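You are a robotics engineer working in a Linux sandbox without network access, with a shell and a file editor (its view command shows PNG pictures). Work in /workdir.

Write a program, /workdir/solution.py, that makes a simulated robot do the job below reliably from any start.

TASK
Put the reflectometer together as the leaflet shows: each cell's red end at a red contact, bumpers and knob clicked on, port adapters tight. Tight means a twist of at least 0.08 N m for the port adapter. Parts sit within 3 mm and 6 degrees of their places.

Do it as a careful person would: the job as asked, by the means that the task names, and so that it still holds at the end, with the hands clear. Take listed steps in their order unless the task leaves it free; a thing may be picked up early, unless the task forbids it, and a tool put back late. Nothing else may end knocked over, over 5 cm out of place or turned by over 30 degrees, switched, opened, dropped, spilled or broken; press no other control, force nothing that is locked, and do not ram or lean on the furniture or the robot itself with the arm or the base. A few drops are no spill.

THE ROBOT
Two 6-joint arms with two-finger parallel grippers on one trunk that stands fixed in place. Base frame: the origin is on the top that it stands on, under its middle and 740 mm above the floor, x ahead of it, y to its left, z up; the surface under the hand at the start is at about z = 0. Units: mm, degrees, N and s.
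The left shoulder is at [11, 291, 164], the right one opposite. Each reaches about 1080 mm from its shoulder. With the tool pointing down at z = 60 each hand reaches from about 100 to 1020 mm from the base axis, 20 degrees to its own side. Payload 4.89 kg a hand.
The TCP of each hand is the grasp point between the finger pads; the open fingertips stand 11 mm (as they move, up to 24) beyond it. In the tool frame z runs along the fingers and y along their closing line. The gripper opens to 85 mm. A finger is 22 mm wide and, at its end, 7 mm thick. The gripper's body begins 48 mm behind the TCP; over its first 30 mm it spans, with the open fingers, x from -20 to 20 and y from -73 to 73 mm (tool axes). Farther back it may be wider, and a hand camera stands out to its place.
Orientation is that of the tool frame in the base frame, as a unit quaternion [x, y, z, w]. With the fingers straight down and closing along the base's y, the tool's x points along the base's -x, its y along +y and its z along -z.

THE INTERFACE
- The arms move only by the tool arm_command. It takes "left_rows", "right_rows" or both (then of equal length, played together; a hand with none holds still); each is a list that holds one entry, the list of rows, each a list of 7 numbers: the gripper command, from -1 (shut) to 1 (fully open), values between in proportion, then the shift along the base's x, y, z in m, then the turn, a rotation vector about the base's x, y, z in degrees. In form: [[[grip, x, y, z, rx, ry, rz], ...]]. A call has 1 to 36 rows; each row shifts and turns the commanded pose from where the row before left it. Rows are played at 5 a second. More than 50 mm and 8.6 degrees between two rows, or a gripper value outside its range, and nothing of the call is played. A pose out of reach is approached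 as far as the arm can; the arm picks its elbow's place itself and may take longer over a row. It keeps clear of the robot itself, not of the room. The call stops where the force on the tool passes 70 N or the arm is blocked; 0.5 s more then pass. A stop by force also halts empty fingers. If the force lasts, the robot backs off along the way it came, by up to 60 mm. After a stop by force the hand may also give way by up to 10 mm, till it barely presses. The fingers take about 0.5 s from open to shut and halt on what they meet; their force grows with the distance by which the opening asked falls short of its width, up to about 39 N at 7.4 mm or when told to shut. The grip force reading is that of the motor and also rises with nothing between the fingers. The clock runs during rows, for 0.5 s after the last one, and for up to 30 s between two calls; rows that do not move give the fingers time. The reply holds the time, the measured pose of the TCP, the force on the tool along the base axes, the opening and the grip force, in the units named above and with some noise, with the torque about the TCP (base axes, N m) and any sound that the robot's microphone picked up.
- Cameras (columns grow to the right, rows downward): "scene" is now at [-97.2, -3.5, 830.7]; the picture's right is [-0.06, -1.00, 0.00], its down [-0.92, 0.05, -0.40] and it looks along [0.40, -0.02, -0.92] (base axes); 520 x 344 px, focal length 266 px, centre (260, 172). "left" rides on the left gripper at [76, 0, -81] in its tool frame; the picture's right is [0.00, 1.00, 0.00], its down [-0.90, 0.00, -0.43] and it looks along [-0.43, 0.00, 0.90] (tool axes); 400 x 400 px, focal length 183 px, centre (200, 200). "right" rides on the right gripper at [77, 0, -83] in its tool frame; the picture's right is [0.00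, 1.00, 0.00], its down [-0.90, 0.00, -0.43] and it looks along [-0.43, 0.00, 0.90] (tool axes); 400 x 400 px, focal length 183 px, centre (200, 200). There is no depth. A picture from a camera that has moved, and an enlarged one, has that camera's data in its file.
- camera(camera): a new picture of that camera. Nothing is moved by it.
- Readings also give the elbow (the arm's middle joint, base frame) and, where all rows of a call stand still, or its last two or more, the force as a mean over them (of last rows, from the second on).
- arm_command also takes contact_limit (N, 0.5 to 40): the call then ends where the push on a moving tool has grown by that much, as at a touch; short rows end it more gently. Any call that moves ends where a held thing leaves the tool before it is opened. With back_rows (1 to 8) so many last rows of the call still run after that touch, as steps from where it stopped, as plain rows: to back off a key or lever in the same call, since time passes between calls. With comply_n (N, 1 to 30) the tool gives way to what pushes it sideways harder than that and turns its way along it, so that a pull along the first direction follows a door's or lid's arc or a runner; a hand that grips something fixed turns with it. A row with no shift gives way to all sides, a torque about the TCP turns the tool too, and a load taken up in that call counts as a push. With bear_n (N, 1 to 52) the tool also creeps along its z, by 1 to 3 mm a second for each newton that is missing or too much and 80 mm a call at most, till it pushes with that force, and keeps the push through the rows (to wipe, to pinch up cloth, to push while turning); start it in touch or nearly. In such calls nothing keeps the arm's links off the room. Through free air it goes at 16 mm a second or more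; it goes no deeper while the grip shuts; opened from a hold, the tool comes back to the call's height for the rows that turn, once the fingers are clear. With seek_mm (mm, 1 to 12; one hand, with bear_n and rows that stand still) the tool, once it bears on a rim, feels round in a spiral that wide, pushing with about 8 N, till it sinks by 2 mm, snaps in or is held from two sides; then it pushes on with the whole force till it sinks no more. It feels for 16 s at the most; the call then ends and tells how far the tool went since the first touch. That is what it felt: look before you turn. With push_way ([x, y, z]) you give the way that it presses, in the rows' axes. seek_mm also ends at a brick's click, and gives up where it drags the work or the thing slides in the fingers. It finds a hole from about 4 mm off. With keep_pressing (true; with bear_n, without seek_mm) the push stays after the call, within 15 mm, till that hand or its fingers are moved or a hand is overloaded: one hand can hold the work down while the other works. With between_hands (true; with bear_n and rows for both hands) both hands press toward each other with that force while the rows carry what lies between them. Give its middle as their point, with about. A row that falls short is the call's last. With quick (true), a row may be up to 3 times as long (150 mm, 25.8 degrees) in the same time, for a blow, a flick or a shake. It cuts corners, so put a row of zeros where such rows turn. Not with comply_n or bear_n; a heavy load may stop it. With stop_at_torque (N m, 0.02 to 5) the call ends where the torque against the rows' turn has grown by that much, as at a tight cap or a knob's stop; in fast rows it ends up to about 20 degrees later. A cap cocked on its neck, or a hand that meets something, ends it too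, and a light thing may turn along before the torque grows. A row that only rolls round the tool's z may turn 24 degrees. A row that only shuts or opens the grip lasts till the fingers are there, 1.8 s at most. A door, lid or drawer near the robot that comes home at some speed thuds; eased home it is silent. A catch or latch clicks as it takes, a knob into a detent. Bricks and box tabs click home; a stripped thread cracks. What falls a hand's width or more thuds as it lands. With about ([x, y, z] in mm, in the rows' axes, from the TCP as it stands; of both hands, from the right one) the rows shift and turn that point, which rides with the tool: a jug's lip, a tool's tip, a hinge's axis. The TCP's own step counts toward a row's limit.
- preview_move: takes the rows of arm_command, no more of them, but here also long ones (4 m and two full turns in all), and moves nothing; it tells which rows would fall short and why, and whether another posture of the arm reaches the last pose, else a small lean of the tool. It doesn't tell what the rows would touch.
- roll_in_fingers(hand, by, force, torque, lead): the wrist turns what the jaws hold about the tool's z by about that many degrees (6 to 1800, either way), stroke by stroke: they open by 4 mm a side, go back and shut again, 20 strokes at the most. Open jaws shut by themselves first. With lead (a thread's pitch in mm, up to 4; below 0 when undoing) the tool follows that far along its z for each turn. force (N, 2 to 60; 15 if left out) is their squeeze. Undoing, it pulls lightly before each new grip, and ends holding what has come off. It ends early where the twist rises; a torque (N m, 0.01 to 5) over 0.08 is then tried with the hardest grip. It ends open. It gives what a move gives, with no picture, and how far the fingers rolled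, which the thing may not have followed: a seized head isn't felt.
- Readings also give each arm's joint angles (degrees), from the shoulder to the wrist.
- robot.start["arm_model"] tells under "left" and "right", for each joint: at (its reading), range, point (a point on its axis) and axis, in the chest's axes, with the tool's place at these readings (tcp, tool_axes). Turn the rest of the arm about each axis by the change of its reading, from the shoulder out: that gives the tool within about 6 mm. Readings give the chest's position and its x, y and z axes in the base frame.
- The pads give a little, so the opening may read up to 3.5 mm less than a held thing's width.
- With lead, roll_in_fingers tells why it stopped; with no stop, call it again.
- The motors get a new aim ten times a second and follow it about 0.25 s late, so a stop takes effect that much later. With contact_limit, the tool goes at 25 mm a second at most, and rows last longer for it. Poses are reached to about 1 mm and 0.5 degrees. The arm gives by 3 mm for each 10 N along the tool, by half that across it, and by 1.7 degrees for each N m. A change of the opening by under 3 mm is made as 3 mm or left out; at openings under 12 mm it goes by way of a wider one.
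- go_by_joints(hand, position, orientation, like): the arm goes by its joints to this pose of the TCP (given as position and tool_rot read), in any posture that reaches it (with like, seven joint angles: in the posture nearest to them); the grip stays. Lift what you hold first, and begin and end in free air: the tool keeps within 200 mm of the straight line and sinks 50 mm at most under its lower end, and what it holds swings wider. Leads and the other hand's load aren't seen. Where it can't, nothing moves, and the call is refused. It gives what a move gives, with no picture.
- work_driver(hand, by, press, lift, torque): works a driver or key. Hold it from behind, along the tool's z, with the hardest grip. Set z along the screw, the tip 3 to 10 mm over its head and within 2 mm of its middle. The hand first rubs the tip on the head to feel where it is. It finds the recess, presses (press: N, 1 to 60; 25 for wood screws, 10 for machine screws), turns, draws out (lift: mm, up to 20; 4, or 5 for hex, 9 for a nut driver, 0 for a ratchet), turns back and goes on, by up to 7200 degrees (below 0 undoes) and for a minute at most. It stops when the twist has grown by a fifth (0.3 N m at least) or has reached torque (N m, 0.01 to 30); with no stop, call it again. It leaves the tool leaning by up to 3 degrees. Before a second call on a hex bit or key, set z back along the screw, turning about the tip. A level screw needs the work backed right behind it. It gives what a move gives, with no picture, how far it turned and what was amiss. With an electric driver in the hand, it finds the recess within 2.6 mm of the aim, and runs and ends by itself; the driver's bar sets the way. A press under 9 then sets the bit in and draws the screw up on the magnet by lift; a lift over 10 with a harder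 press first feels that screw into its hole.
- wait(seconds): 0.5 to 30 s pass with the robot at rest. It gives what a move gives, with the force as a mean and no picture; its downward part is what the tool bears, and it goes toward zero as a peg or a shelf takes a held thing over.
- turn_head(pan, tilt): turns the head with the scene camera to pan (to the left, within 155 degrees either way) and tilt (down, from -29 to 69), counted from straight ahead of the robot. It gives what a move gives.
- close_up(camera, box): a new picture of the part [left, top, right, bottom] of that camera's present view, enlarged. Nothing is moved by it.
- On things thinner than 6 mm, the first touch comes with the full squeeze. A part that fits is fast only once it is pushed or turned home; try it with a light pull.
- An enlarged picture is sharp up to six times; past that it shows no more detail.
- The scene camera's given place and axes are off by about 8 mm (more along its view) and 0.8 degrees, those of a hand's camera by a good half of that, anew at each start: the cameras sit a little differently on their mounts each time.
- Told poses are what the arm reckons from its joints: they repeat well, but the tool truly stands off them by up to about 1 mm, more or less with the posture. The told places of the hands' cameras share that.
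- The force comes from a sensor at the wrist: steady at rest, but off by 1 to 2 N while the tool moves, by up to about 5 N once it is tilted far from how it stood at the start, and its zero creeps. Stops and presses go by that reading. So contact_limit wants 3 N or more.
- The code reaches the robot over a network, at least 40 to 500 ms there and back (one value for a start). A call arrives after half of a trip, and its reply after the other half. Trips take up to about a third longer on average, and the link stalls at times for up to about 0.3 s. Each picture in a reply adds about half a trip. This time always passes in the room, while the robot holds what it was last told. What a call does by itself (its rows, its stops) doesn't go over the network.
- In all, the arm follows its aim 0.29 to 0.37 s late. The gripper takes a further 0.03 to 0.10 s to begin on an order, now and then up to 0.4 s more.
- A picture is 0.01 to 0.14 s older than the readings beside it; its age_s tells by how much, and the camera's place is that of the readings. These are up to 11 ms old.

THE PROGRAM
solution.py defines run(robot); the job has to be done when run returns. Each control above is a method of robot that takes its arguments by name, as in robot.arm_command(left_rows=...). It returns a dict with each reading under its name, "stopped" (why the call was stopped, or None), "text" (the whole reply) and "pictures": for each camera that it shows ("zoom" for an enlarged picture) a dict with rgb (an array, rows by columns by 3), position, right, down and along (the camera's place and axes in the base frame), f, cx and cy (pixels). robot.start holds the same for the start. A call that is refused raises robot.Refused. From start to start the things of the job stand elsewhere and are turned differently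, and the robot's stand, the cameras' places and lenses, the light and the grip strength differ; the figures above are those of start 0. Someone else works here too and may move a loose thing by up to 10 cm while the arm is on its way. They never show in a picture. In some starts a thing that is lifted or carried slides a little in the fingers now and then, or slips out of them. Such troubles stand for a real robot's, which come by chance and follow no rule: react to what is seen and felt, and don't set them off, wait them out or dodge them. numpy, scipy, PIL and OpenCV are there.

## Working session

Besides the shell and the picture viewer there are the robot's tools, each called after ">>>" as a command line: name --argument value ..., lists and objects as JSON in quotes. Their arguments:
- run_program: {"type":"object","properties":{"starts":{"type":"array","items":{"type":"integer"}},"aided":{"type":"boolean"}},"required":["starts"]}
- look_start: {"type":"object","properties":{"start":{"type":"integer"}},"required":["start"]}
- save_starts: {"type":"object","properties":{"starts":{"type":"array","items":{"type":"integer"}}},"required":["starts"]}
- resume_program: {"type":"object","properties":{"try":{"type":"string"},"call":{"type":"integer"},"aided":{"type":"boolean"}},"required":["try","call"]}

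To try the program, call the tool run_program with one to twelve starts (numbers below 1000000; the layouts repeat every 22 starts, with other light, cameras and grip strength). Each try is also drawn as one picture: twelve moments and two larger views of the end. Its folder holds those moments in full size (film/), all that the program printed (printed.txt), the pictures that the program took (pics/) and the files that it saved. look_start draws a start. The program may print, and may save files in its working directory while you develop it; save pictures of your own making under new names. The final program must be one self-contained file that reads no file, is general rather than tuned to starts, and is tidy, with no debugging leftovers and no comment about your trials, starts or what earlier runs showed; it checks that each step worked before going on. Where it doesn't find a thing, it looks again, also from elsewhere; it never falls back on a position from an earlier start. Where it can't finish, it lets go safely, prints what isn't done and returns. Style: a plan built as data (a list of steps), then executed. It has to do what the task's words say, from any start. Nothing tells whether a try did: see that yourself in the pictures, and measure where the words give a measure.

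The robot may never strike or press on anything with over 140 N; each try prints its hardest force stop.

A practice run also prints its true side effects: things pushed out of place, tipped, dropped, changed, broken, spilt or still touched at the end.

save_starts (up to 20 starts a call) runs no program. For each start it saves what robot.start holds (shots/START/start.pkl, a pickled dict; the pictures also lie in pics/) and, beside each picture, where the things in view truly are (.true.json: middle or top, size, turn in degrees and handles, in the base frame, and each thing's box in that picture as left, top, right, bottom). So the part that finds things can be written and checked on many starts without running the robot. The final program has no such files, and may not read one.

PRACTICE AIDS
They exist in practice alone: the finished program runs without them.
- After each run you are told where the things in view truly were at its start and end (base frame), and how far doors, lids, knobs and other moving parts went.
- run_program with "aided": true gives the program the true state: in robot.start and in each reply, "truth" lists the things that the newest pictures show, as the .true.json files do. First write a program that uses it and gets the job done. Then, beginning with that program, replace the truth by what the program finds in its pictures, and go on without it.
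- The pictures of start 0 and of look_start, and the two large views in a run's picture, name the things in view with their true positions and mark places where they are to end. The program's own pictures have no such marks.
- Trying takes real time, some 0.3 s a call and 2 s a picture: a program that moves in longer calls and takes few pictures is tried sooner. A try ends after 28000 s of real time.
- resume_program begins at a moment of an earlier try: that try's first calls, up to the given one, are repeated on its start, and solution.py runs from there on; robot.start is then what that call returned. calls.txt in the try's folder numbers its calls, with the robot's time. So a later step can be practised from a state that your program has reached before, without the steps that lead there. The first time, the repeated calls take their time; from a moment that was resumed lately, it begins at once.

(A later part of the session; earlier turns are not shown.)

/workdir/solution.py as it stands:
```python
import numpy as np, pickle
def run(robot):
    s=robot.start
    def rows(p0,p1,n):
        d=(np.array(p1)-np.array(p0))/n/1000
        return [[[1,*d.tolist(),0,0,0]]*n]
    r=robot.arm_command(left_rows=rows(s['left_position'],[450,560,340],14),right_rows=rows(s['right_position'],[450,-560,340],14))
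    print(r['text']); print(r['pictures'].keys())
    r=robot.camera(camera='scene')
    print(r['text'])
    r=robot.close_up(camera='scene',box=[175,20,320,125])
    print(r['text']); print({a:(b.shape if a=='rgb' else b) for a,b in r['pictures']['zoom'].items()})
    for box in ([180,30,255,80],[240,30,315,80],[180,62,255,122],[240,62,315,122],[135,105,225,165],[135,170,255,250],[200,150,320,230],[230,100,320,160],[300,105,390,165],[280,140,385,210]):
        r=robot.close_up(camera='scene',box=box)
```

View /workdir/tmp/a.png

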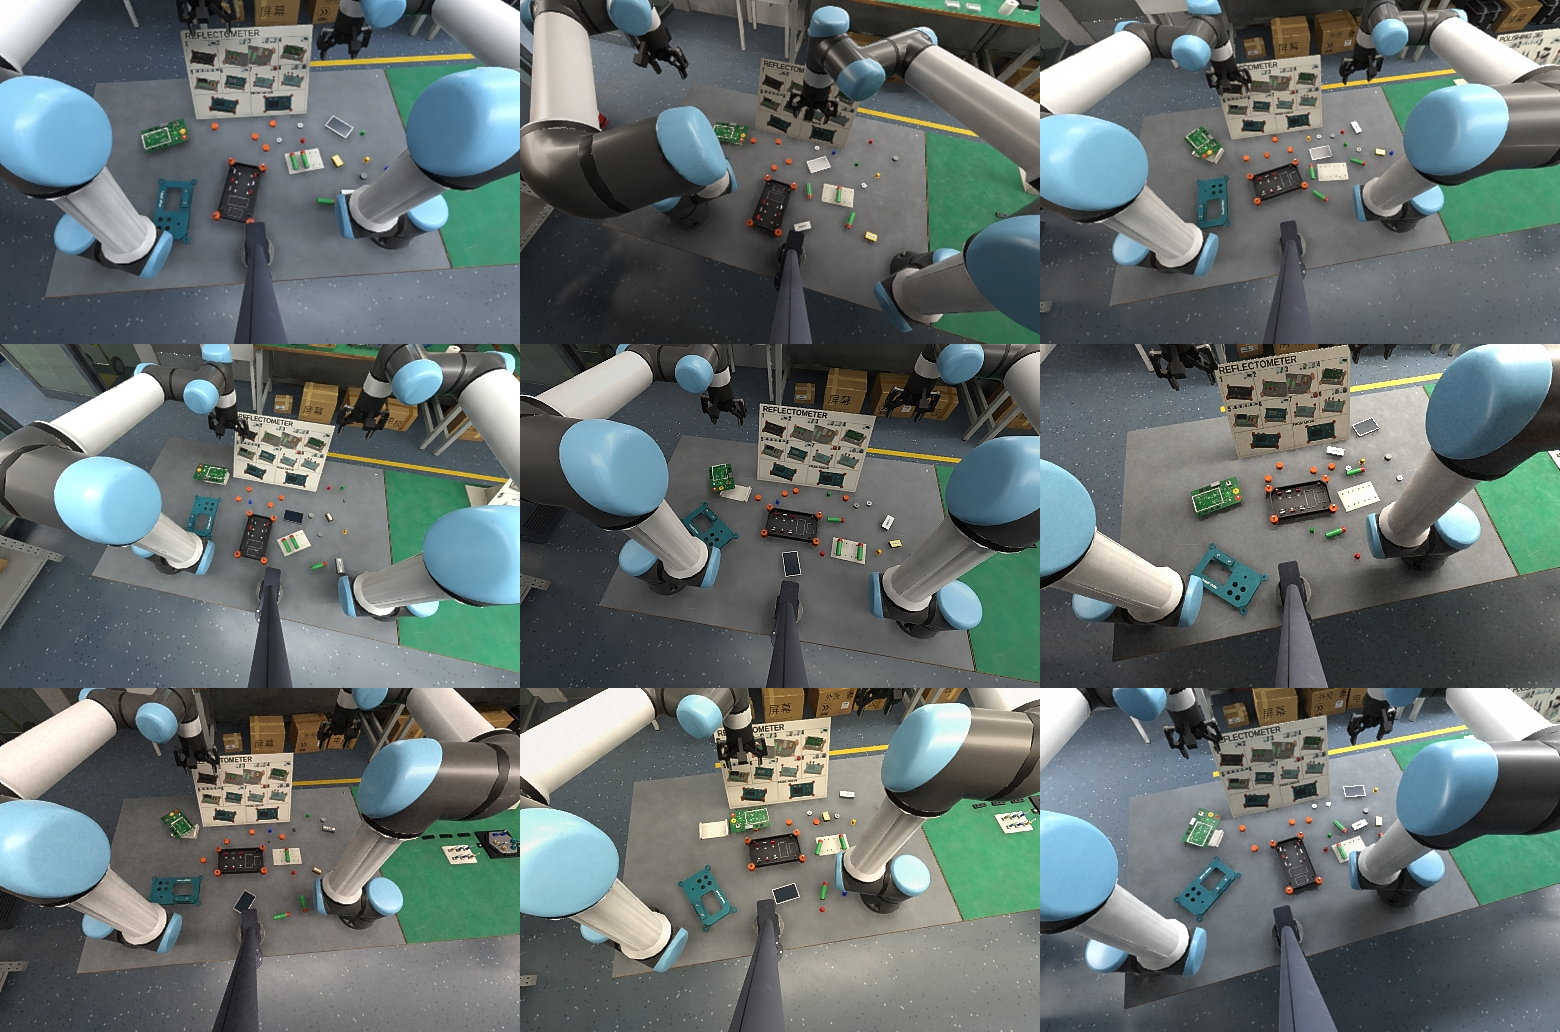

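```bash
cd /workdir; python3 -c "
import cv2,scipy,numpy,PIL;print(cv2.__version__,scipy.__version__,numpy.__version__,PIL.__version__)
import pkgutil;print([m.name for m in pkgutil.iter_modules() if 'site-packages' in str(m.module_finder)])"
mkdir -p dev; cat > dev/base.py <<'E'
import numpy as np, pickle, time, math, os
from scipy.spatial.transform import Rotation as Rot
R0=np.diag([-1.,1.,-1.])
def Rz(a): return Rot.from_euler('z',a,degrees=True).as_matrix()
def down(yaw,tilt=0): return Rz(yaw)@Rot.from_euler('y',tilt,degrees=True).as_matrix()@R0
LOG=[]
def log(*a):
    with open('log.txt','a') as f: print(*a,file=f)
class B:
    def __init__(s,robot):
        s.r=robot; s.st=dict(robot.start); s.grip={h:s.st[h+'_opening']/42.5-1 if s.st[h+'_finger_force']<5 else -1 for h in('left','right')}; s.shots=[]
        s.grip={h:float(np.clip(g,-1,1)) for h,g in s.grip.items()}
    def call(s,name,**k):
        r=getattr(s.r,name)(**k)
        s.st.update({a:b for a,b in r.items()})
        return r
    def pos(s,h): return np.array(s.st[h+'_position'],float)
    def rot(s,h): return Rot.from_quat(s.st[h+'_tool_rot']).as_matrix()
    def rows(s,h,p,R=None,step=40,g=None):
        if g is None: g=s.grip[h]
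        d=np.array(p,float)-s.pos(h); rv=np.zeros(3) if R is None else Rot.from_matrix(R@s.rot(h).T).as_rotvec(degrees=True)
        n=max(1,math.ceil(np.linalg.norm(d)/step),math.ceil(np.linalg.norm(rv)/8))
        return [[g,*(d/n/1000).tolist(),*(rv/n).tolist()] for _ in range(n)]
    def move(s,h,p,R=None,step=40,**k):
        rows=s.rows(h,p,R,step)
        for i in range(0,len(rows),36):
            r=s.call('arm_command',**{h+'_rows':[rows[i:i+36]]},**k)
            if r['stopped']: break
        log('move',h,np.round(p,1),'->',r[h+'_position'],r[h+'_tool_rot'],'F',r[h+'_wrist_force'],r['stopped'],r.get('sound'))
        return r
    def jaw(s,h,mm):
        s.grip[h]=float(np.clip(mm/42.5-1,-1,1))
        r=s.call('arm_command',**{h+'_rows':[[[s.grip[h],0,0,0,0,0,0]]]})
        log('jaw',h,mm,r[h+'_opening'],r[h+'_finger_force'],'F',r[h+'_wrist_force'],r[h+'_position'])
        return r
    def shot(s,h,tag,centre=None,zoom=1):
        if zoom==1: r=s.call('camera',camera=h); p=r['pictures'][h]
        else:
            w=200/zoom; c=np.clip(centre,w,400-w)
            r=s.call('close_up',camera=h,box=[int(round(v)) for v in (c[0]-w,c[1]-w,c[0]+w,c[1]+w)]); p=r['pictures']['zoom']
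        p=dict(p,tag=tag,hand=h,tcp=s.pos(h),R=s.rot(h),truth=r.get('truth'),opening=s.st[h+'_opening'],q=s.st[h+'_joint angles'])
        s.shots.append(p); return p
    def px(s,h,P):
        c=s.r.start['pictures'][h] if h in s.r.start.get('pictures',{}) else dict(f=183.1)
        R=s.rot(h); t=s.pos(h)+R@[76.5,0,-82]
        v=R.T@(np.array(P,float)-t)
        x=v[1];y=v@[-.9026,0,-.4304];z=v@[-.4304,0,.9026]
        return np.array([200+c['f']*x/z,200+c['f']*y/z])
    def save(s): pickle.dump(s.shots,open('shots.pkl','wb'))
E
cat > dev/e1.py <<'E'
def run(robot):
    b=B(robot)
    log(os.getcwd(),os.cpu_count())
    log(robot.start['truth'])
    b.move('left',[400,500,340]); b.move('right',[350,-200,300])
    C=np.array([202,43,20.])
    for yaw in (0,60,120,180,-60,-120):
        pass
    r=robot.preview_move(right_rows=[b.rows('right',[169,-320,10],down(0))]); log(r)
    r=robot.preview_move(right_rows=[b.rows('right',[116,-17,10],down(0))]); log(r)
    r=robot.preview_move(left_rows=[[[1,-.231,-.82,-.1,0,0,0],[1,0,0,-.23,0,0,0]]]); log(r)
    t=time.time()
    for yaw,z,tilt in ((0,200,0),(60,180,0),(120,200,0),(170,160,0),(90,140,20),(0,150,0),(-60,200,0),(-110,150,0)):
        R=down(yaw,tilt); p=C+[0,0,z]-R@[45,0,0]+[20,0,0]
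        r=b.move('right',p,R)
        b.shot('right','shell',b.px('right',C),2)
    log(r['text']); log(time.time()-t)
    p=b.pos('right')
    for i in range(4):
        b.move('right',[250,0,150],down(-90))
    for d in (.2,.2,.2,-.2,-.2,-.2,0,0):
        r=b.call('arm_command',right_rows=[[[1,d/1000,0,0,0,0,0]]]); log(d,r['right_position'],r['time'])
    for mm in (85,60,40,24,12,0):
        b.jaw('right',mm); b.shot('right','jaw%d'%mm,(200,270),1.6)
    b.save()
E
cat dev/base.py dev/e1.py > solution.py
```

```text
4.12.0 1.16.1 2.3.5 12.3.0
['OpenGL', 'PIL', 'absl', 'etils', 'fsspec', 'glfw', 'importlib_resources', 'mujoco', 'numpy', 'scipy', 'typing_extensions', 'zipp']
```

>>> run_program --starts '[0]' --aided true

```text
start 0: the program ran to its end; ended at 59 s after 45 calls; force stops 0; side effects: none; picture: runs/004_start0/film.png
truly, at the start (base frame, mm): back shell middle [202.0, 43.0, 22.0], turned 164.0 degrees; banded cell middle [300.0, -147.0, 15.0], turned -83.0 degrees; banded cell middle [305.0, -185.0, 15.0], turned -83.0 degrees; banded cell middle [150.0, -239.0, 9.0], turned 170.0 degrees; laser module middle [169.0, -320.0, 9.0], turned 176.0 degrees; detector module middle [293.0, -299.0, 9.0], turned -69.0 degrees; keypad board middle [436.0, 309.0, 29.0], turned -73.0 degrees; display module middle [435.0, -333.0, 6.0], turned 48.0 degrees; green key cap middle [403.0, -414.0, 10.0], turned -30.0 degrees; red key cap middle [386.0, -190.0, 10.0], turned 68.0 degrees; front shell middle [158.0, 265.0, 14.0], turned 175.0 degrees; jog knob middle [232.0, -379.0, 7.0], turned 58.0 degrees; port adapter middle [393.0, -104.0, 10.0], turned -17.0 degrees; port adapter middle [451.0, -189.0, 10.0], turned 155.0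 degrees; corner bumper middle [467.0, 130.0, 8.0], turned 145.0 degrees; corner bumper middle [414.0, -17.0, 8.0], turned -177.0 degrees
truly, at the end (base frame, mm): back shell middle [202.0, 43.0, 22.0], turned 164.0 degrees; banded cell middle [300.0, -147.0, 15.0], turned -83.0 degrees; banded cell middle [305.0, -185.0, 15.0], turned -83.0 degrees; banded cell middle [150.0, -239.0, 9.0], turned 170.0 degrees; laser module middle [169.0, -320.0, 9.0], turned 176.0 degrees; detector module middle [293.0, -299.0, 9.0], turned -69.0 degrees; keypad board middle [436.0, 309.0, 29.0], turned -73.0 degrees; display module middle [435.0, -333.0, 6.0], turned 48.0 degrees; red key cap middle [386.0, -190.0, 10.0], turned 68.0 degrees; front shell middle [158.0, 265.0, 14.0], turned 175.0 degrees; jog knob middle [232.0, -379.0, 7.0], turned 58.0 degrees; port adapter middle [393.0, -104.0, 10.0], turned -17.0 degrees; port adapter middle [451.0, -189.0, 10.0], turned 155.0 degrees; corner bumper middle [467.0, 130.0, 8.0], turned 145.0 degrees; corner bumper middle [414.0, -17.0, 8.0], turned -177.0 degrees; corner bumper middle [364.0, -54.0, 8.0], turned 142.0 degrees
```

```bash
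cd /workdir; D=$(ls -d runs/* | tail -1); ls $D; cut -c1-700 $D/log.txt
```

```text
calls.txt
film
film.png
log.txt
pics
printed.txt
shots.pkl
solution.py
/workdir/runs/004_start0 2
[{'name': 'back shell', 'centre': [202.0, 43.0, 22.0], 'size': [220.0, 136.0, 44.0], 'yaw': 164.0, 'tilt': 0, 'foot_top_z': [0.0, 44.0]}, {'name': 'banded cell', 'centre': [300.0, -147.0, 15.0], 'size': [18.0, 65.0, 18.0], 'yaw': -83.0, 'tilt': 3, 'foot_top_z': [6.0, 25.0]}, {'name': 'banded cell', 'centre': [305.0, -185.0, 15.0], 'size': [18.0, 65.0, 18.0], 'yaw': -83.0, 'tilt': 3, 'foot_top_z': [6.0, 25.0]}, {'name': 'banded cell', 'centre': [150.0, -239.0, 9.0], 'size': [18.0, 65.0, 18.0], 'yaw': 170.0, 'tilt': 0, 'foot_top_z': [0.0, 18.0]}, {'name': 'laser module', 'centre': [169.0, -320.0, 9.0], 'size': [26.0, 60.0, 17.0], 'yaw': 176.0, 'tilt': 0, 'foot_top_z': [0.0, 17.0]}, {'name': 'd
move left [400 500 340] -> [399.4, 499.9, 340.0] [0.0, 1.0, -0.002, 0.002] F [0.2, -0.2, -0.2] None None
move right [ 350 -200  300] -> [349.6, -199.9, 299.3] [0.0, 1.0, -0.001, 0.002] F [0.0, 0.0, 0.3] None None
{'stopped': None, 'text': "right hand would fall short: row 7, 8, 9, 10 (row 7: the arm would meet the robot's body; short by 9.0 mm and 0.0 degrees; no clear posture reaches the last pose from here; it does with the tool turned by [-21.0, 21.0, 0.0] degrees about the base axes)", 'right hand would fall short': "row 7, 8, 9, 10 (row 7: the arm would meet the robot's body; short by 9.0 mm and 0.0 degrees; no clear posture reaches the last pose from here; it does with the tool turned by [-21.0, 21.0, 0.0] degrees about the base axes)", 'truth': [{'name': 'back shell', 'centre': [202.0, 43.0, 22.0], 'size': [220.0, 136.0, 44.0], 'yaw': 164.0, 'tilt': 0, 'foot_top_z': [0.0, 44.0]}, {'name': 'ban
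{'stopped': None, 'text': 'every row is in reach', 'every row is in reach': '', 'truth': [{'name': 'back shell', 'centre': [202.0, 43.0, 22.0], 'size': [220.0, 136.0, 44.0], 'yaw': 164.0, 'tilt': 0, 'foot_top_z': [0.0, 44.0]}, {'name': 'banded cell', 'centre': [300.0, -147.0, 15.0], 'size': [18.0, 65.0, 18.0], 'yaw': -83.0, 'tilt': 3, 'foot_top_z': [6.0, 25.0]}, {'name': 'banded cell', 'centre': [305.0, -185.0, 15.0], 'size': [18.0, 65.0, 18.0], 'yaw': -83.0, 'tilt': 3, 'foot_top_z': [6.0, 25.0]}, {'name': 'banded cell', 'centre': [150.0, -239.0, 9.0], 'size': [18.0, 65.0, 18.0], 'yaw': 170.0, 'tilt': 0, 'foot_top_z': [0.0, 18.0]}, {'name': 'laser module', 'centre': [169.0, -320.0, 9.0], 'si
{'stopped': None, 'text': 'left hand would fall short: row 1, 2 (row 1: the arm would meet the other arm; short by 171.0 mm and 0.0 degrees; no clear posture reaches the last pose from here; it does with the tool turned by [-21.0, 21.0, 0.0] degrees about the base axes)', 'left hand would fall short': 'row 1, 2 (row 1: the arm would meet the other arm; short by 171.0 mm and 0.0 degrees; no clear posture reaches the last pose from here; it does with the tool turned by [-21.0, 21.0, 0.0] degrees about the base axes)', 'truth': [{'name': 'back shell', 'centre': [202.0, 43.0, 22.0], 'size': [220.0, 136.0, 44.0], 'yaw': 164.0, 'tilt': 0, 'foot_top_z': [0.0, 44.0]}, {'name': 'banded cell', 'centre
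move right [267.  43. 220.] -> [267.5, 43.2, 220.4] [0.0, 1.0, -0.002, 0.0] F [0.1, -0.5, 1.1] None None
move right [244.5  82.  200. ] -> [244.4, 81.2, 199.6] [-0.499, 0.866, 0.001, -0.002] F [-0.4, -0.1, 0.7] None None
move right [199.5  82.  220. ] -> [199.3, 82.5, 220.7] [0.866, -0.5, 0.001, 0.0] F [0.1, 0.0, 0.7] None None
move right [177.7  50.8 180. ] -> [178.0, 51.0, 179.8] [0.996, -0.087, 0.001, 0.001] F [0.0, -0.9, 1.1] None None
move right [222.   85.3 144.6] -> [222.1, 85.1, 144.8] [0.698, -0.695, 0.121, 0.122] F [0.2, -1.2, 0.6] None None
move right [267.  43. 170.] -> [266.1, 42.5, 169.7] [0.003, 1.0, 0.0, 0.0] F [-0.3, 0.0, 0.4] None None
move right [244.5   4.  220. ] -> [244.3, 4.6, 220.9] [0.499, 0.866, 0.003, 0.002] F [-0.1, -0.4, 0.2] None None
move right [206.6   0.7 170. ] -> [206.9, 0.1, 169.6] [0.82, 0.572, -0.001, -0.001] F [0.4, -0.1, 0.5] None None
time: 31.8
left_position: [399.7, 499.6, 339.7]
left_tool_rot: [0.0, 1.0, 0.0, 0.001]
left_wrist_force: [0.3, -0.2, 0.2]
left_wrist_torque: [0.02, 0.03, 0.0]
left_opening: 85.1
left_finger_force: 0.0
left_joint angles: [-35.8, -23.5, 0.0, 109.4, 86.0, 90.0, -35.8]
left_elbow: [-73.0, 315.1, 553.7]
right_position: [206.9, 0.1, 169.6]
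right_tool_rot: [0.82, 0.572, -0.001, -0.001]
right_wrist_force: [0.4, -0.1, 0.5]
right_wrist_torque: [0.02, 0.06, 0.01]
right_opening: 85.1
right_finger_force: 0.0
right_joint angles: [53.1, -3.5, 0.0, 120.2, 116.7, 89.9, 163.3]
right_elbow: [39.0, -436.0, 588.1]
right joints allow a turn about the tool's z of: [10.0, -330.0]
chest position: [-0.2, -0.0, 164.0]
chest axes: [[1.0, 0.0, 0.0], [0.0, 1.0, 0.0], [0.0, 0.0, 1.0]]
head pan, tilt: [-3.2, 66.6]
18.813493728637695
move right [250   0 150] -> [250.1, 0.1, 150.1] [0.705, 0.709, -0.002, -0.002] F [0.2, 0.0, 0.5] None None
move right [250   0 150] -> [250.0, -0.2, 149.8] [0.709, 0.705, 0.001, 0.002] F [0.7, -0.3, -0.4] None None
move right [250   0 150] -> [250.0, -0.2, 149.8] [0.706, 0.708, 0.001, 0.002] F [0.6, -0.4, 0.2] None None
move right [250   0 150] -> [250.4, 1.0, 150.1] [0.706, 0.708, -0.002, -0.002] F [0.4, -0.7, 0.0] None None
0.2 [250.3, 0.9, 150.0] 38.8
0.2 [250.3, 0.9, 150.0] 40.0
0.2 [250.3, 0.9, 150.0] 41.3
-0.2 [250.3, 0.9, 150.0] 42.5
-0.2 [250.3, 0.9, 150.0] 43.8
-0.2 [250.3, 1.0, 150.0] 45.0
0 [250.3, 0.9, 150.0] 46.2
0 [250.3, 0.9, 150.0] 47.4
jaw right 85 85.1 0.0 F [0.1, -0.7, -0.3] [250.3, 0.9, 150.0]
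jaw right 60 60.0 0.1 F [0.0, -0.6, 0.1] [250.3, 0.8, 150.0]
jaw right 40 40.0 0.0 F [0.1, -0.6, 0.1] [250.3, 0.8, 149.9]
jaw right 24 23.9 0.1 F [0.4, -0.7, 0.2] [250.3, 0.8, 149.9]
jaw right 12 12.0 0.1 F [0.2, -0.6, 0.3] [250.3, 0.8, 149.8]
jaw right 0 0.0 30.3 F [0.1, -0.7, 0.1] [250.3, 0.8, 149.8]
```

```bash
cd /workdir; cat > sh.py <<'E'
import sys,pickle,numpy as np
from PIL import Image,ImageDraw
def mont(ims,out,cols=3,scale=1.0,tags=None):
    ims=[Image.fromarray(np.ascontiguousarray(i)) for i in ims]
    ims=[i.resize((int(i.width*scale),int(i.height*scale)),Image.LANCZOS) if scale!=1 else i for i in ims]
    w=max(i.width for i in ims);h=max(i.height for i in ims)
    cols=min(cols,len(ims));rows=(len(ims)+cols-1)//cols
    M=Image.new('RGB',(w*cols,h*rows));d=ImageDraw.Draw(M)
    for k,i in enumerate(ims):
        M.paste(i,((k%cols)*w,(k//cols)*h))
        if tags: d.text(((k%cols)*w+3,(k//cols)*h+3),str(tags[k]),fill=(255,255,0),stroke_width=1,stroke_fill=(0,0,0))
    M.save(out)
if __name__=='__main__':
    S=pickle.load(open(sys.argv[1]+'/shots.pkl','rb'))
    idx=eval('list('+sys.argv[2]+')'); g=float(sys.argv[5]) if len(sys.argv)>5 else 1
    mont([(255*(S[i]['rgb']/255)**g).astype(np.uint8) for i in idx],'tmp/a.png',int(sys.argv[3]),float(sys.argv[4]),[f"{i} {S[i]['tag']}" for i in idx])
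E
python3 sh.py runs/004_start0 "[0,1,2,3,4,5,6,7,8,10,11,13]" 4 1
```

```text
(no output)
```

View /workdir/tmp/a.png

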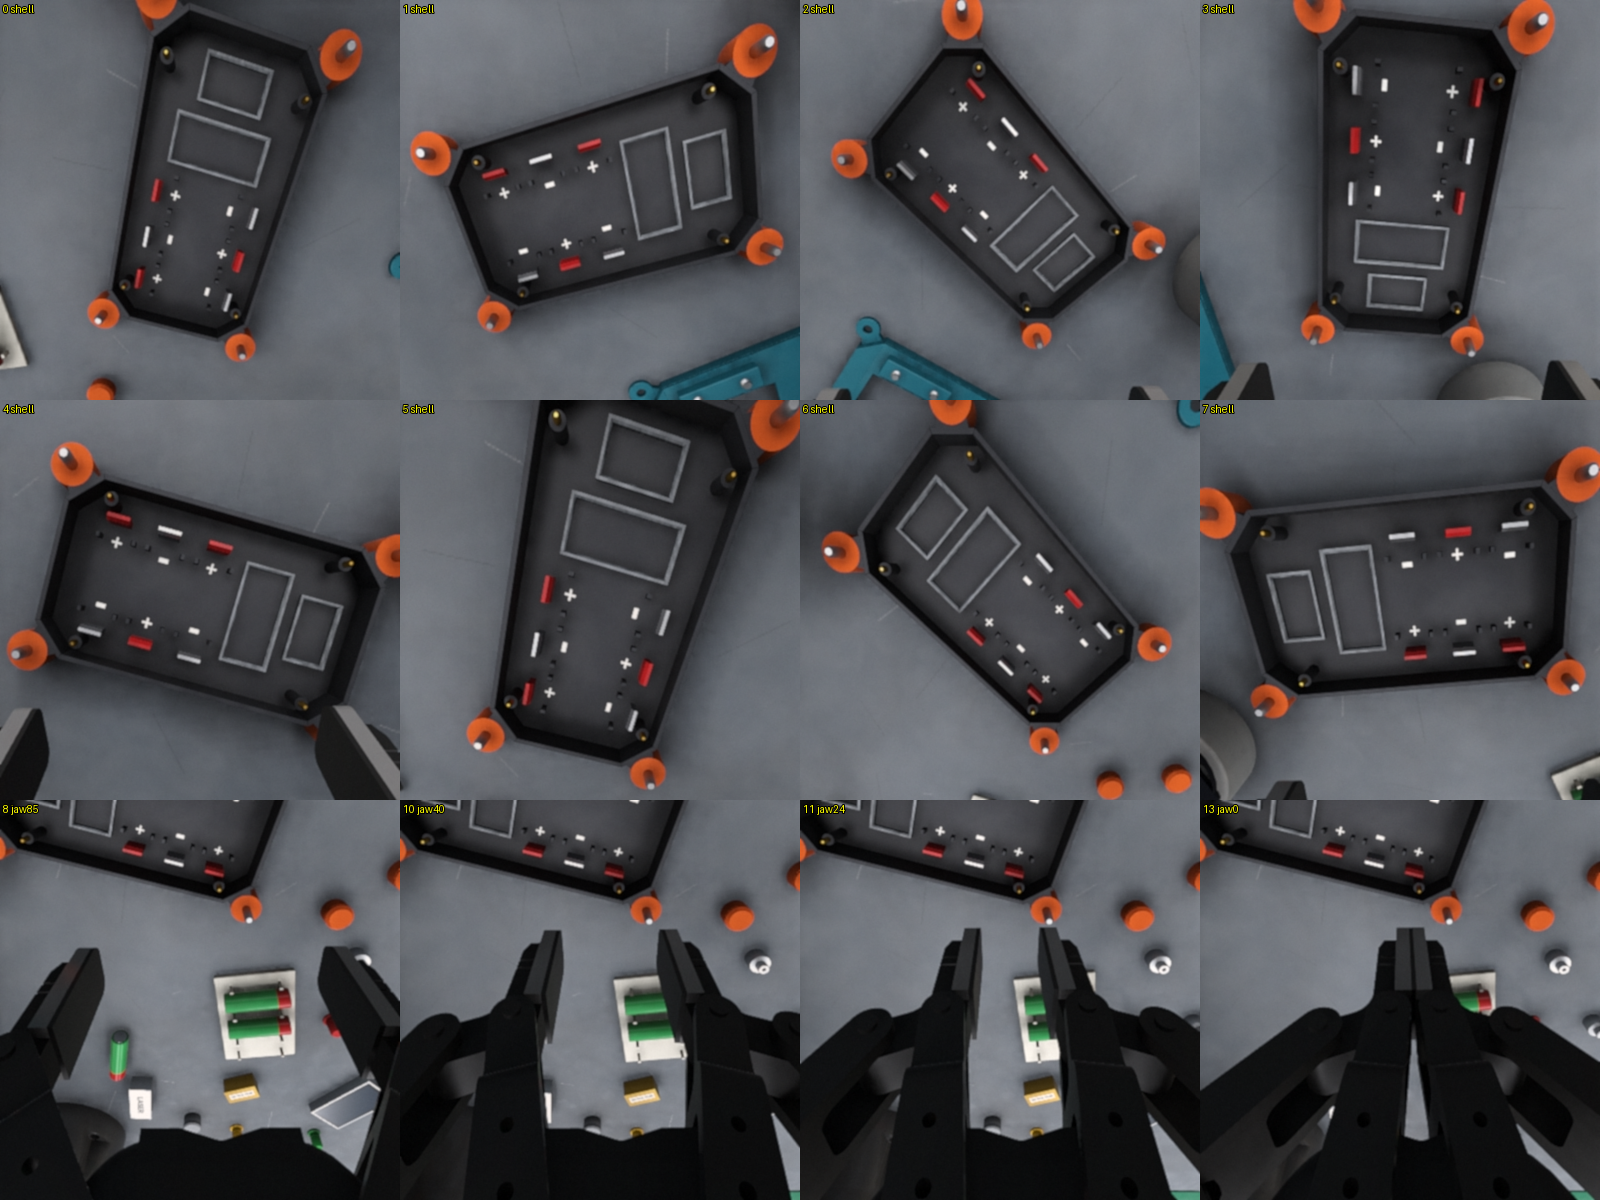

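```bash
cd /workdir; cat > dev/e2.py <<'E'
def view(b,h,tag,C,yaw,dist,lean,zoom,tilt=0):
    R=down(yaw,tilt)
    cam=np.array(C,float)+Rz(yaw)@np.array([-math.sin(math.radians(lean)),0,math.cos(math.radians(lean))])*dist
    b.move(h,cam-R@[76.5,0,-82],R)
    return b.shot(h,tag,b.px(h,C),zoom)
def run(robot):
    b=B(robot)
    b.move('left',[400,500,340]); b.move('right',[350,-200,300])
    for d in (.3,.3,.4,.4,.5,.5,.6,.6,.8,.8,1,1,1,-1,-1,-1,2,2,-2,-2,5,-5,5,-5):
        p=b.pos('right');r=b.call('arm_command',right_rows=[[[1,d/1000,0,0,0,0,0]]]); log(d,np.round(b.pos('right')-p,1),r['right_position'],r['right_tool_rot'])
    for d in (.2,.2,.4,.4,.6,1,-1,-2):
        p=b.pos('right');R=b.rot('right');r=b.call('arm_command',right_rows=[[[1,0,0,0,0,0,d]]]); log('rot',d,np.round(b.pos('right')-p,1),np.round(Rot.from_matrix(b.rot('right')@R.T).as_rotvec(degrees=True),2))
    for d in (.2,.2,.2,-.3,-.3,0,0,0):
        p=b.pos('right');r=b.call('arm_command',right_rows=[[[1,0,0,.002,0,0,0],[1,d/1000,0,-.002,0,0,0]]]); log('updown',d,np.round(b.pos('right')-p,1),r['right_position'],r['right_tool_rot'])
    S=np.array([202,43,10.]); RS=Rz(164)
    for yaw in (-16,74,164,-100):
        view(b,'right','shell',S,yaw,260,12,1.8)
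        view(b,'right','shell',S,yaw,185,20,1.4)
        for x,y in ((-62,-30),(-62,30),(62,-30),(62,30)):
            b.shot('right','shellz',b.px('right',S+RS@[x,y,0]),3)
    for tag,C,z in (('cells',[302,-166,15],3.5),('detector',[293,-299,9],6),('display',[435,-333,6],3),('red',[386,-190,10],6),('adapter',[393,-104,10],6),('bumper',[364,-54,8],6)):
        for yaw,lean in ((0,0),(0,32),(80,32)):
            view(b,'right',tag,C,yaw,160 if lean==0 else 180,lean,z)
    b.move('right',[350,-330,120],down(0))
    view(b,'right','knob',[232,-379,7],0,170,-10,6)
    b.move('right',[380,-330,90],down(0))
    b.shot('right','knob',b.px('right',[232,-379,7]),6)
    b.move('right',[400,-500,340],down(0))
    for yaw in (-100,-16,74):
        view(b,'left','shell',S,yaw,260,12,1.8)
    for tag,S,a in (('front',np.array([158,265,20.]),175),('board',np.array([436,309,25.]),-73)):
        RS=Rz(a)
        for yaw in ((-95,-5,60) if tag=='front' else (107,17,-73,-160)):
            view(b,'left',tag,S,yaw,200,15 if tag=='front' else 25,1.5 if tag=='front' else 2)
            for x,y in ((-50,0),(50,0)):
                b.shot('left',tag+'z',b.px('left',S+RS@[x,y,0]),2.6 if tag=='front' else 3.5)
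    b.save()
E
cat dev/base.py dev/e2.py > solution.py
```

```text
(no output)
```

>>> run_program --starts '[0]' --aided true

```text
start 0: the program ran to its end; ended at 201 s after 150 calls; force stops 0; side effects: none; picture: runs/005_start0/film.png
truly, at the start (base frame, mm): back shell middle [202.0, 43.0, 22.0], turned 164.0 degrees; banded cell middle [300.0, -147.0, 15.0], turned -83.0 degrees; banded cell middle [305.0, -185.0, 15.0], turned -83.0 degrees; banded cell middle [150.0, -239.0, 9.0], turned 170.0 degrees; laser module middle [169.0, -320.0, 9.0], turned 176.0 degrees; detector module middle [293.0, -299.0, 9.0], turned -69.0 degrees; keypad board middle [436.0, 309.0, 29.0], turned -73.0 degrees; display module middle [435.0, -333.0, 6.0], turned 48.0 degrees; green key cap middle [403.0, -414.0, 10.0], turned -30.0 degrees; red key cap middle [386.0, -190.0, 10.0], turned 68.0 degrees; front shell middle [158.0, 265.0, 14.0], turned 175.0 degrees; jog knob middle [232.0, -379.0, 7.0], turned 58.0 degrees; port adapter middle [393.0, -104.0, 10.0], turned -17.0 degrees; port adapter middle [451.0, -189.0, 10.0], turned 155.0 degrees; corner bumper middle [467.0, 130.0, 8.0], turned 145.0 degrees; corner bumper middle [414.0, -17.0, 8.0], turned -177.0 degrees
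truly, at the end (base frame, mm): back shell middle [202.0, 43.0, 22.0], turned 164.0 degrees; banded cell middle [300.0, -147.0, 15.0], turned -83.0 degrees; banded cell middle [305.0, -185.0, 15.0], turned -83.0 degrees; banded cell middle [150.0, -239.0, 9.0], turned 170.0 degrees; laser module middle [169.0, -320.0, 9.0], turned 176.0 degrees; detector module middle [293.0, -299.0, 9.0], turned -69.0 degrees; keypad board middle [436.0, 309.0, 29.0], turned -73.0 degrees; display module middle [435.0, -333.0, 6.0], turned 48.0 degrees; green key cap middle [403.0, -414.0, 10.0], turned -30.0 degrees; yellow key cap middle [293.0, -404.0, 10.0], turned -36.0 degrees; blue key cap middle [253.0, -467.0, 10.0], turned 172.0 degrees; red key cap middle [386.0, -190.0, 10.0], turned 68.0 degrees; front shell middle [158.0, 265.0, 14.0], turned 175.0 degrees; jog knob middle [232.0, -379.0, 7.0], turned 58.0 degrees; port adapter middle [393.0, -104.0, 10.0], turned -17.0 degrees; port adapter middle [451.0, -189.0, 10.0], turned 155.0 degrees
```

```bash
cd /workdir; D=$(ls -d runs/* | tail -1); echo $D; grep -v 'None None' $D/log.txt | cut -c1-300
```

```text
runs/005_start0
0.3 [ 0.4 -0.1 -0.1] [350.0, -199.6, 299.6] [0.0, 1.0, 0.0, 0.0]
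0.3 [ 1.1 -0.3  0.2] [351.1, -199.9, 299.8] [0.0, 1.0, 0.0, 0.0]
0.4 [ 0.   0.  -0.1] [351.1, -199.9, 299.7] [0.0, 1.0, 0.0, 0.0]
0.4 [0.  0.1 0. ] [351.1, -199.8, 299.7] [0.0, 1.0, 0.0, 0.0]
0.5 [ 1.  -0.1  0. ] [352.1, -199.9, 299.7] [0.0, 1.0, 0.0, 0.0]
0.5 [0. 0. 0.] [352.1, -199.9, 299.7] [0.0, 1.0, 0.0, 0.0]
0.6 [1.  0.  0.1] [353.1, -199.9, 299.8] [0.0, 1.0, 0.0, 0.0]
0.6 [ 0.8 -0.1 -0.1] [353.9, -200.0, 299.7] [0.0, 1.0, 0.0, 0.0]
0.8 [0. 0. 0.] [353.9, -200.0, 299.7] [0.0, 1.0, 0.0, 0.0]
0.8 [ 0.8 -0.1 -0.1] [354.7, -200.1, 299.6] [0.0, 1.0, 0.0, 0.0]
1 [1.4 0.  0. ] [356.1, -200.1, 299.6] [0.0, 1.0, 0.0, 0.0]
1 [ 1.1 -0.1  0. ] [357.2, -200.2, 299.6] [0.0, 1.0, 0.0, 0.0]
1 [ 0.9 -0.1  0. ] [358.1, -200.3, 299.6] [0.0, 1.0, 0.0, 0.0]
-1 [-1.1  0.2  0. ] [357.0, -200.1, 299.6] [0.0, 1.0, 0.0, 0.0]
-1 [-0.9 -0.1 -0.1] [356.1, -200.2, 299.5] [0.0, 1.0, 0.0, 0.0]
-1 [-1.   0.1 -0.1] [355.1, -200.1, 299.4] [0.0, 1.0, 0.0, 0.0]
2 [ 2.1 -0.1  0.1] [357.2, -200.2, 299.5] [0.0, 1.0, 0.0, 0.0]
2 [ 1.9  1.  -0.2] [359.1, -199.2, 299.3] [0.0, 1.0, 0.0, 0.0]
-2 [-1.8 -0.7  0.2] [357.3, -199.9, 299.5] [0.0, 1.0, 0.0, 0.0]
-2 [-2.   0.3 -0.2] [355.3, -199.6, 299.3] [0.0, 1.0, 0.0, 0.0]
5 [ 4.9 -0.3 -0.1] [360.2, -199.9, 299.2] [0.0, 1.0, 0.0, 0.0]
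-5 [-5.1  0.2  0.2] [355.1, -199.7, 299.4] [0.0, 1.0, 0.0, 0.0]
5 [ 5.3 -0.3 -0.3] [360.4, -200.0, 299.1] [0.0, 1.0, 0.0, 0.0]
-5 [-5.   0.3  0.1] [355.4, -199.7, 299.2] [0.0, 1.0, 0.0, 0.001]
rot 0.2 [ 0.   0.  -0.1] [0.   0.11 0.  ]
rot 0.2 [ 0.   0.  -0.1] [0.   0.   0.46]
rot 0.4 [0. 0. 0.] [0. 0. 0.]
rot 0.4 [0. 0. 0.] [0.   0.   0.57]
rot 0.6 [0. 0. 0.] [0.   0.   0.92]
rot 1 [0.  0.  0.7] [0.   0.   0.92]
rot -1 [ 0.1  0.  -0.1] [ 0.    0.   -0.92]
rot -2 [0. 0. 0.] [ 0.    0.   -2.06]
updown 0.2 [0.  0.  0.1] [355.5, -199.7, 299.7] [0.001, 1.0, 0.0, 0.0]
updown 0.2 [ 0.   0.  -0.4] [355.5, -199.7, 299.3] [0.001, 1.0, 0.0, 0.0]
updown 0.2 [0.1 0.2 0.8] [355.6, -199.5, 300.1] [0.001, 1.0, 0.0, 0.0]
updown -0.3 [ 0.   0.  -0.4] [355.6, -199.5, 299.7] [0.001, 1.0, 0.0, 0.0]
updown -0.3 [-0.2 -0.3 -0.1] [355.4, -199.8, 299.6] [0.001, 1.0, 0.0, 0.0]
updown 0 [0.  0.  0.3] [355.4, -199.8, 299.9] [0.001, 1.0, 0.0, 0.0]
updown 0 [ 0.1  0.  -0.4] [355.5, -199.8, 299.5] [0.001, 1.0, 0.0, 0.0]
updown 0 [-0.1  0.   0.3] [355.4, -199.8, 299.8] [0.001, 1.0, 0.0, 0.0]
```

```bash
cd /workdir; python3 sh.py runs/005_start0 "[24,25,26,27,28,30,31,33,34,36,37,39,40,42,43]" 5 0.8; cp tmp/a.png tmp/b.png; python3 sh.py runs/005_start0 "[47,48,49,50,56,57,58,60,61,63,64,67]" 4 1
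```

```text
(no output)
```

View /workdir/tmp/b.png

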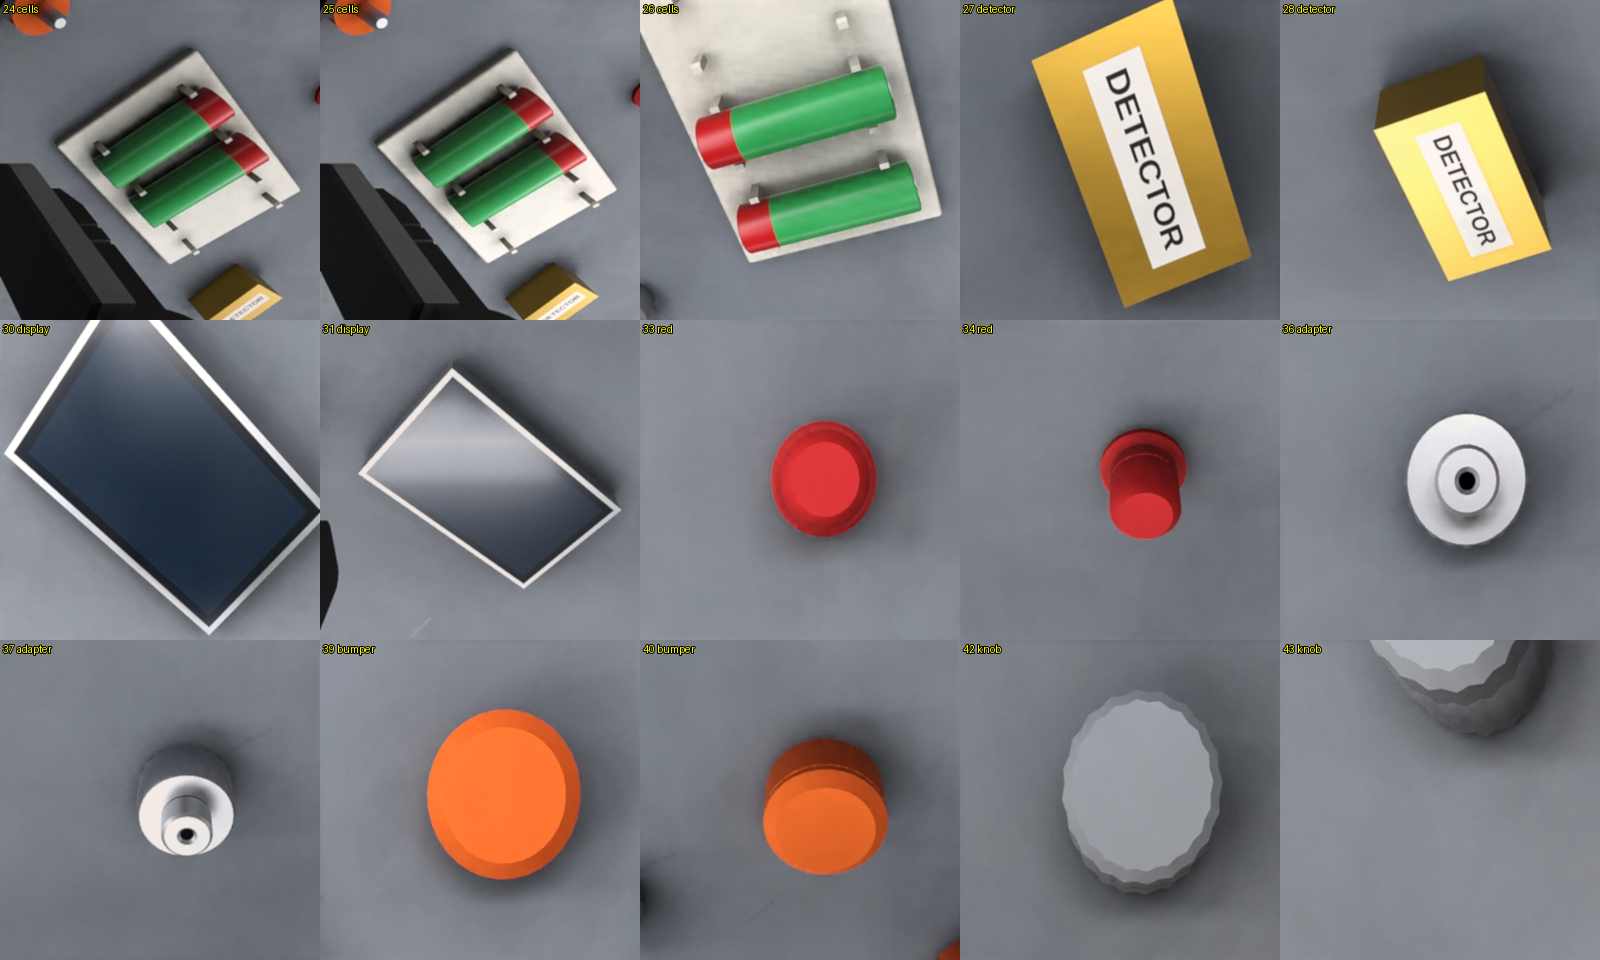

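View /workdir/tmp/a.png

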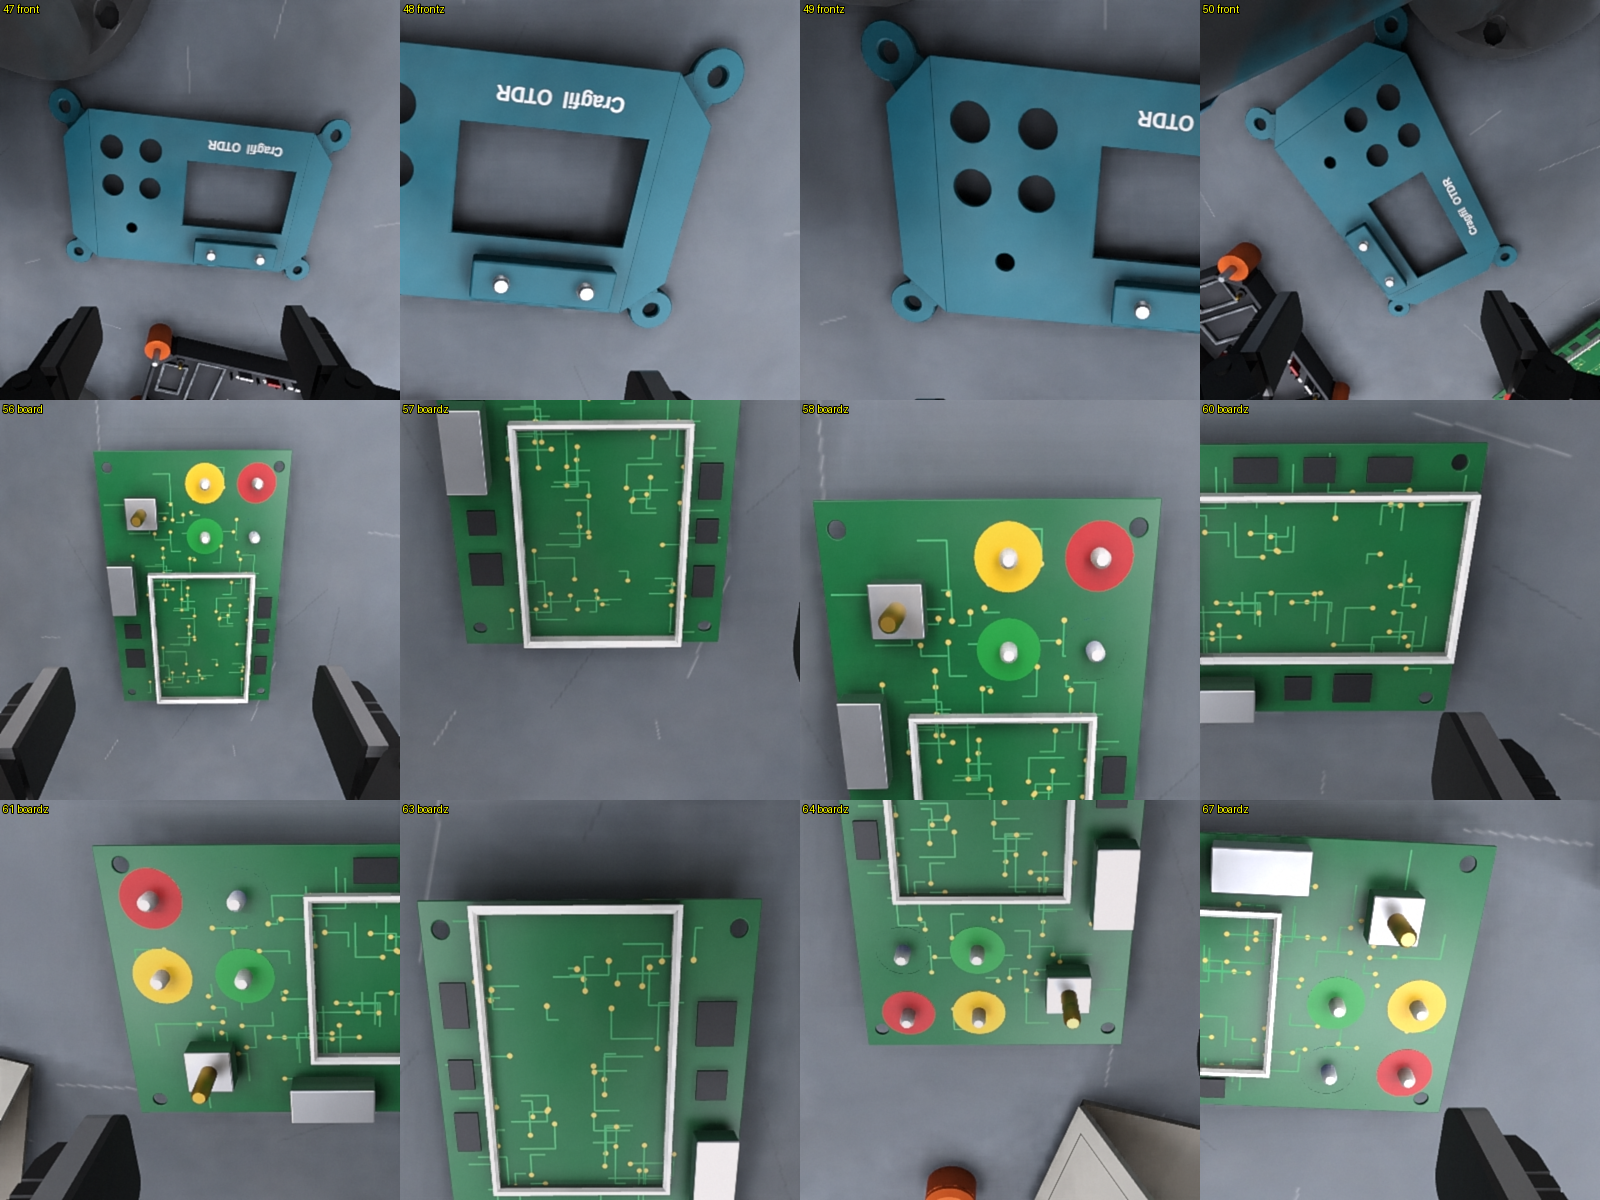

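```bash
cd /workdir; cat > dev/ba.py <<'E'
import pickle,numpy as np,cv2,sys
sys.path.insert(0,'.')
from sh import mont
from scipy.spatial.transform import Rotation as Rot
from scipy.optimize import least_squares
def Rz(a): return Rot.from_euler('z',a,degrees=True).as_matrix()
def cam(p,c):
    A=np.stack([p['right'],p['down'],p['along']],1); u,_,v=np.linalg.svd(A);A=u@v
    return p['position']+A@c[:3], A@Rot.from_rotvec(c[3:6],degrees=True).as_matrix()
def proj(p,c,P):
    o,A=cam(p,c); v=(P-o)@A; n=v[...,:2]/v[...,2:]
    if len(c)>6: n=n*(1+c[6]+c[7]*(n**2).sum(-1,keepdims=True))
    return n*p['f']+[p['cx']-.5,p['cy']-.5]
def rect(p,c,C,yaw,z,w,h,s):
    x,y=np.meshgrid((np.arange(int(2*w*s))+.5)/s-w,h-(np.arange(int(2*h*s))+.5)/s)
    P=np.stack([x,y,0*x],-1)@Rz(yaw).T+[C[0],C[1],z]
    uv=proj(p,c,P).astype(np.float32)
    return cv2.remap(p['rgb'],uv[...,0],uv[...,1],cv2.INTER_CUBIC)
E
cat > tmp/t.py <<'E'
exec(open('dev/ba.py').read())
S=pickle.load(open('runs/005_start0/shots.pkl','rb'));S4=pickle.load(open('runs/004_start0/shots.pkl','rb'))
ims=[rect(S[i],np.zeros(6),[202,43],164,3,120,75,2.5) for i in (0,6,12,18)]
mont(ims,'tmp/a.png',2)
print([(S[i]['f'],S[i]['cx'],S[i]['cy'],S[i]['age_s']) for i in (0,1,2,3,27)])
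E
python3 tmp/t.py
```

```text
[(328.5, 200.0, 278.0, 0.049), (256.1, 198.6, 224.5, 0.049), (550.8, 120.3, 99.2, 0.024), (550.8, 276.7, 99.2, 0.035), (1093.3, 206.0, 716.4, 0.049)]
```

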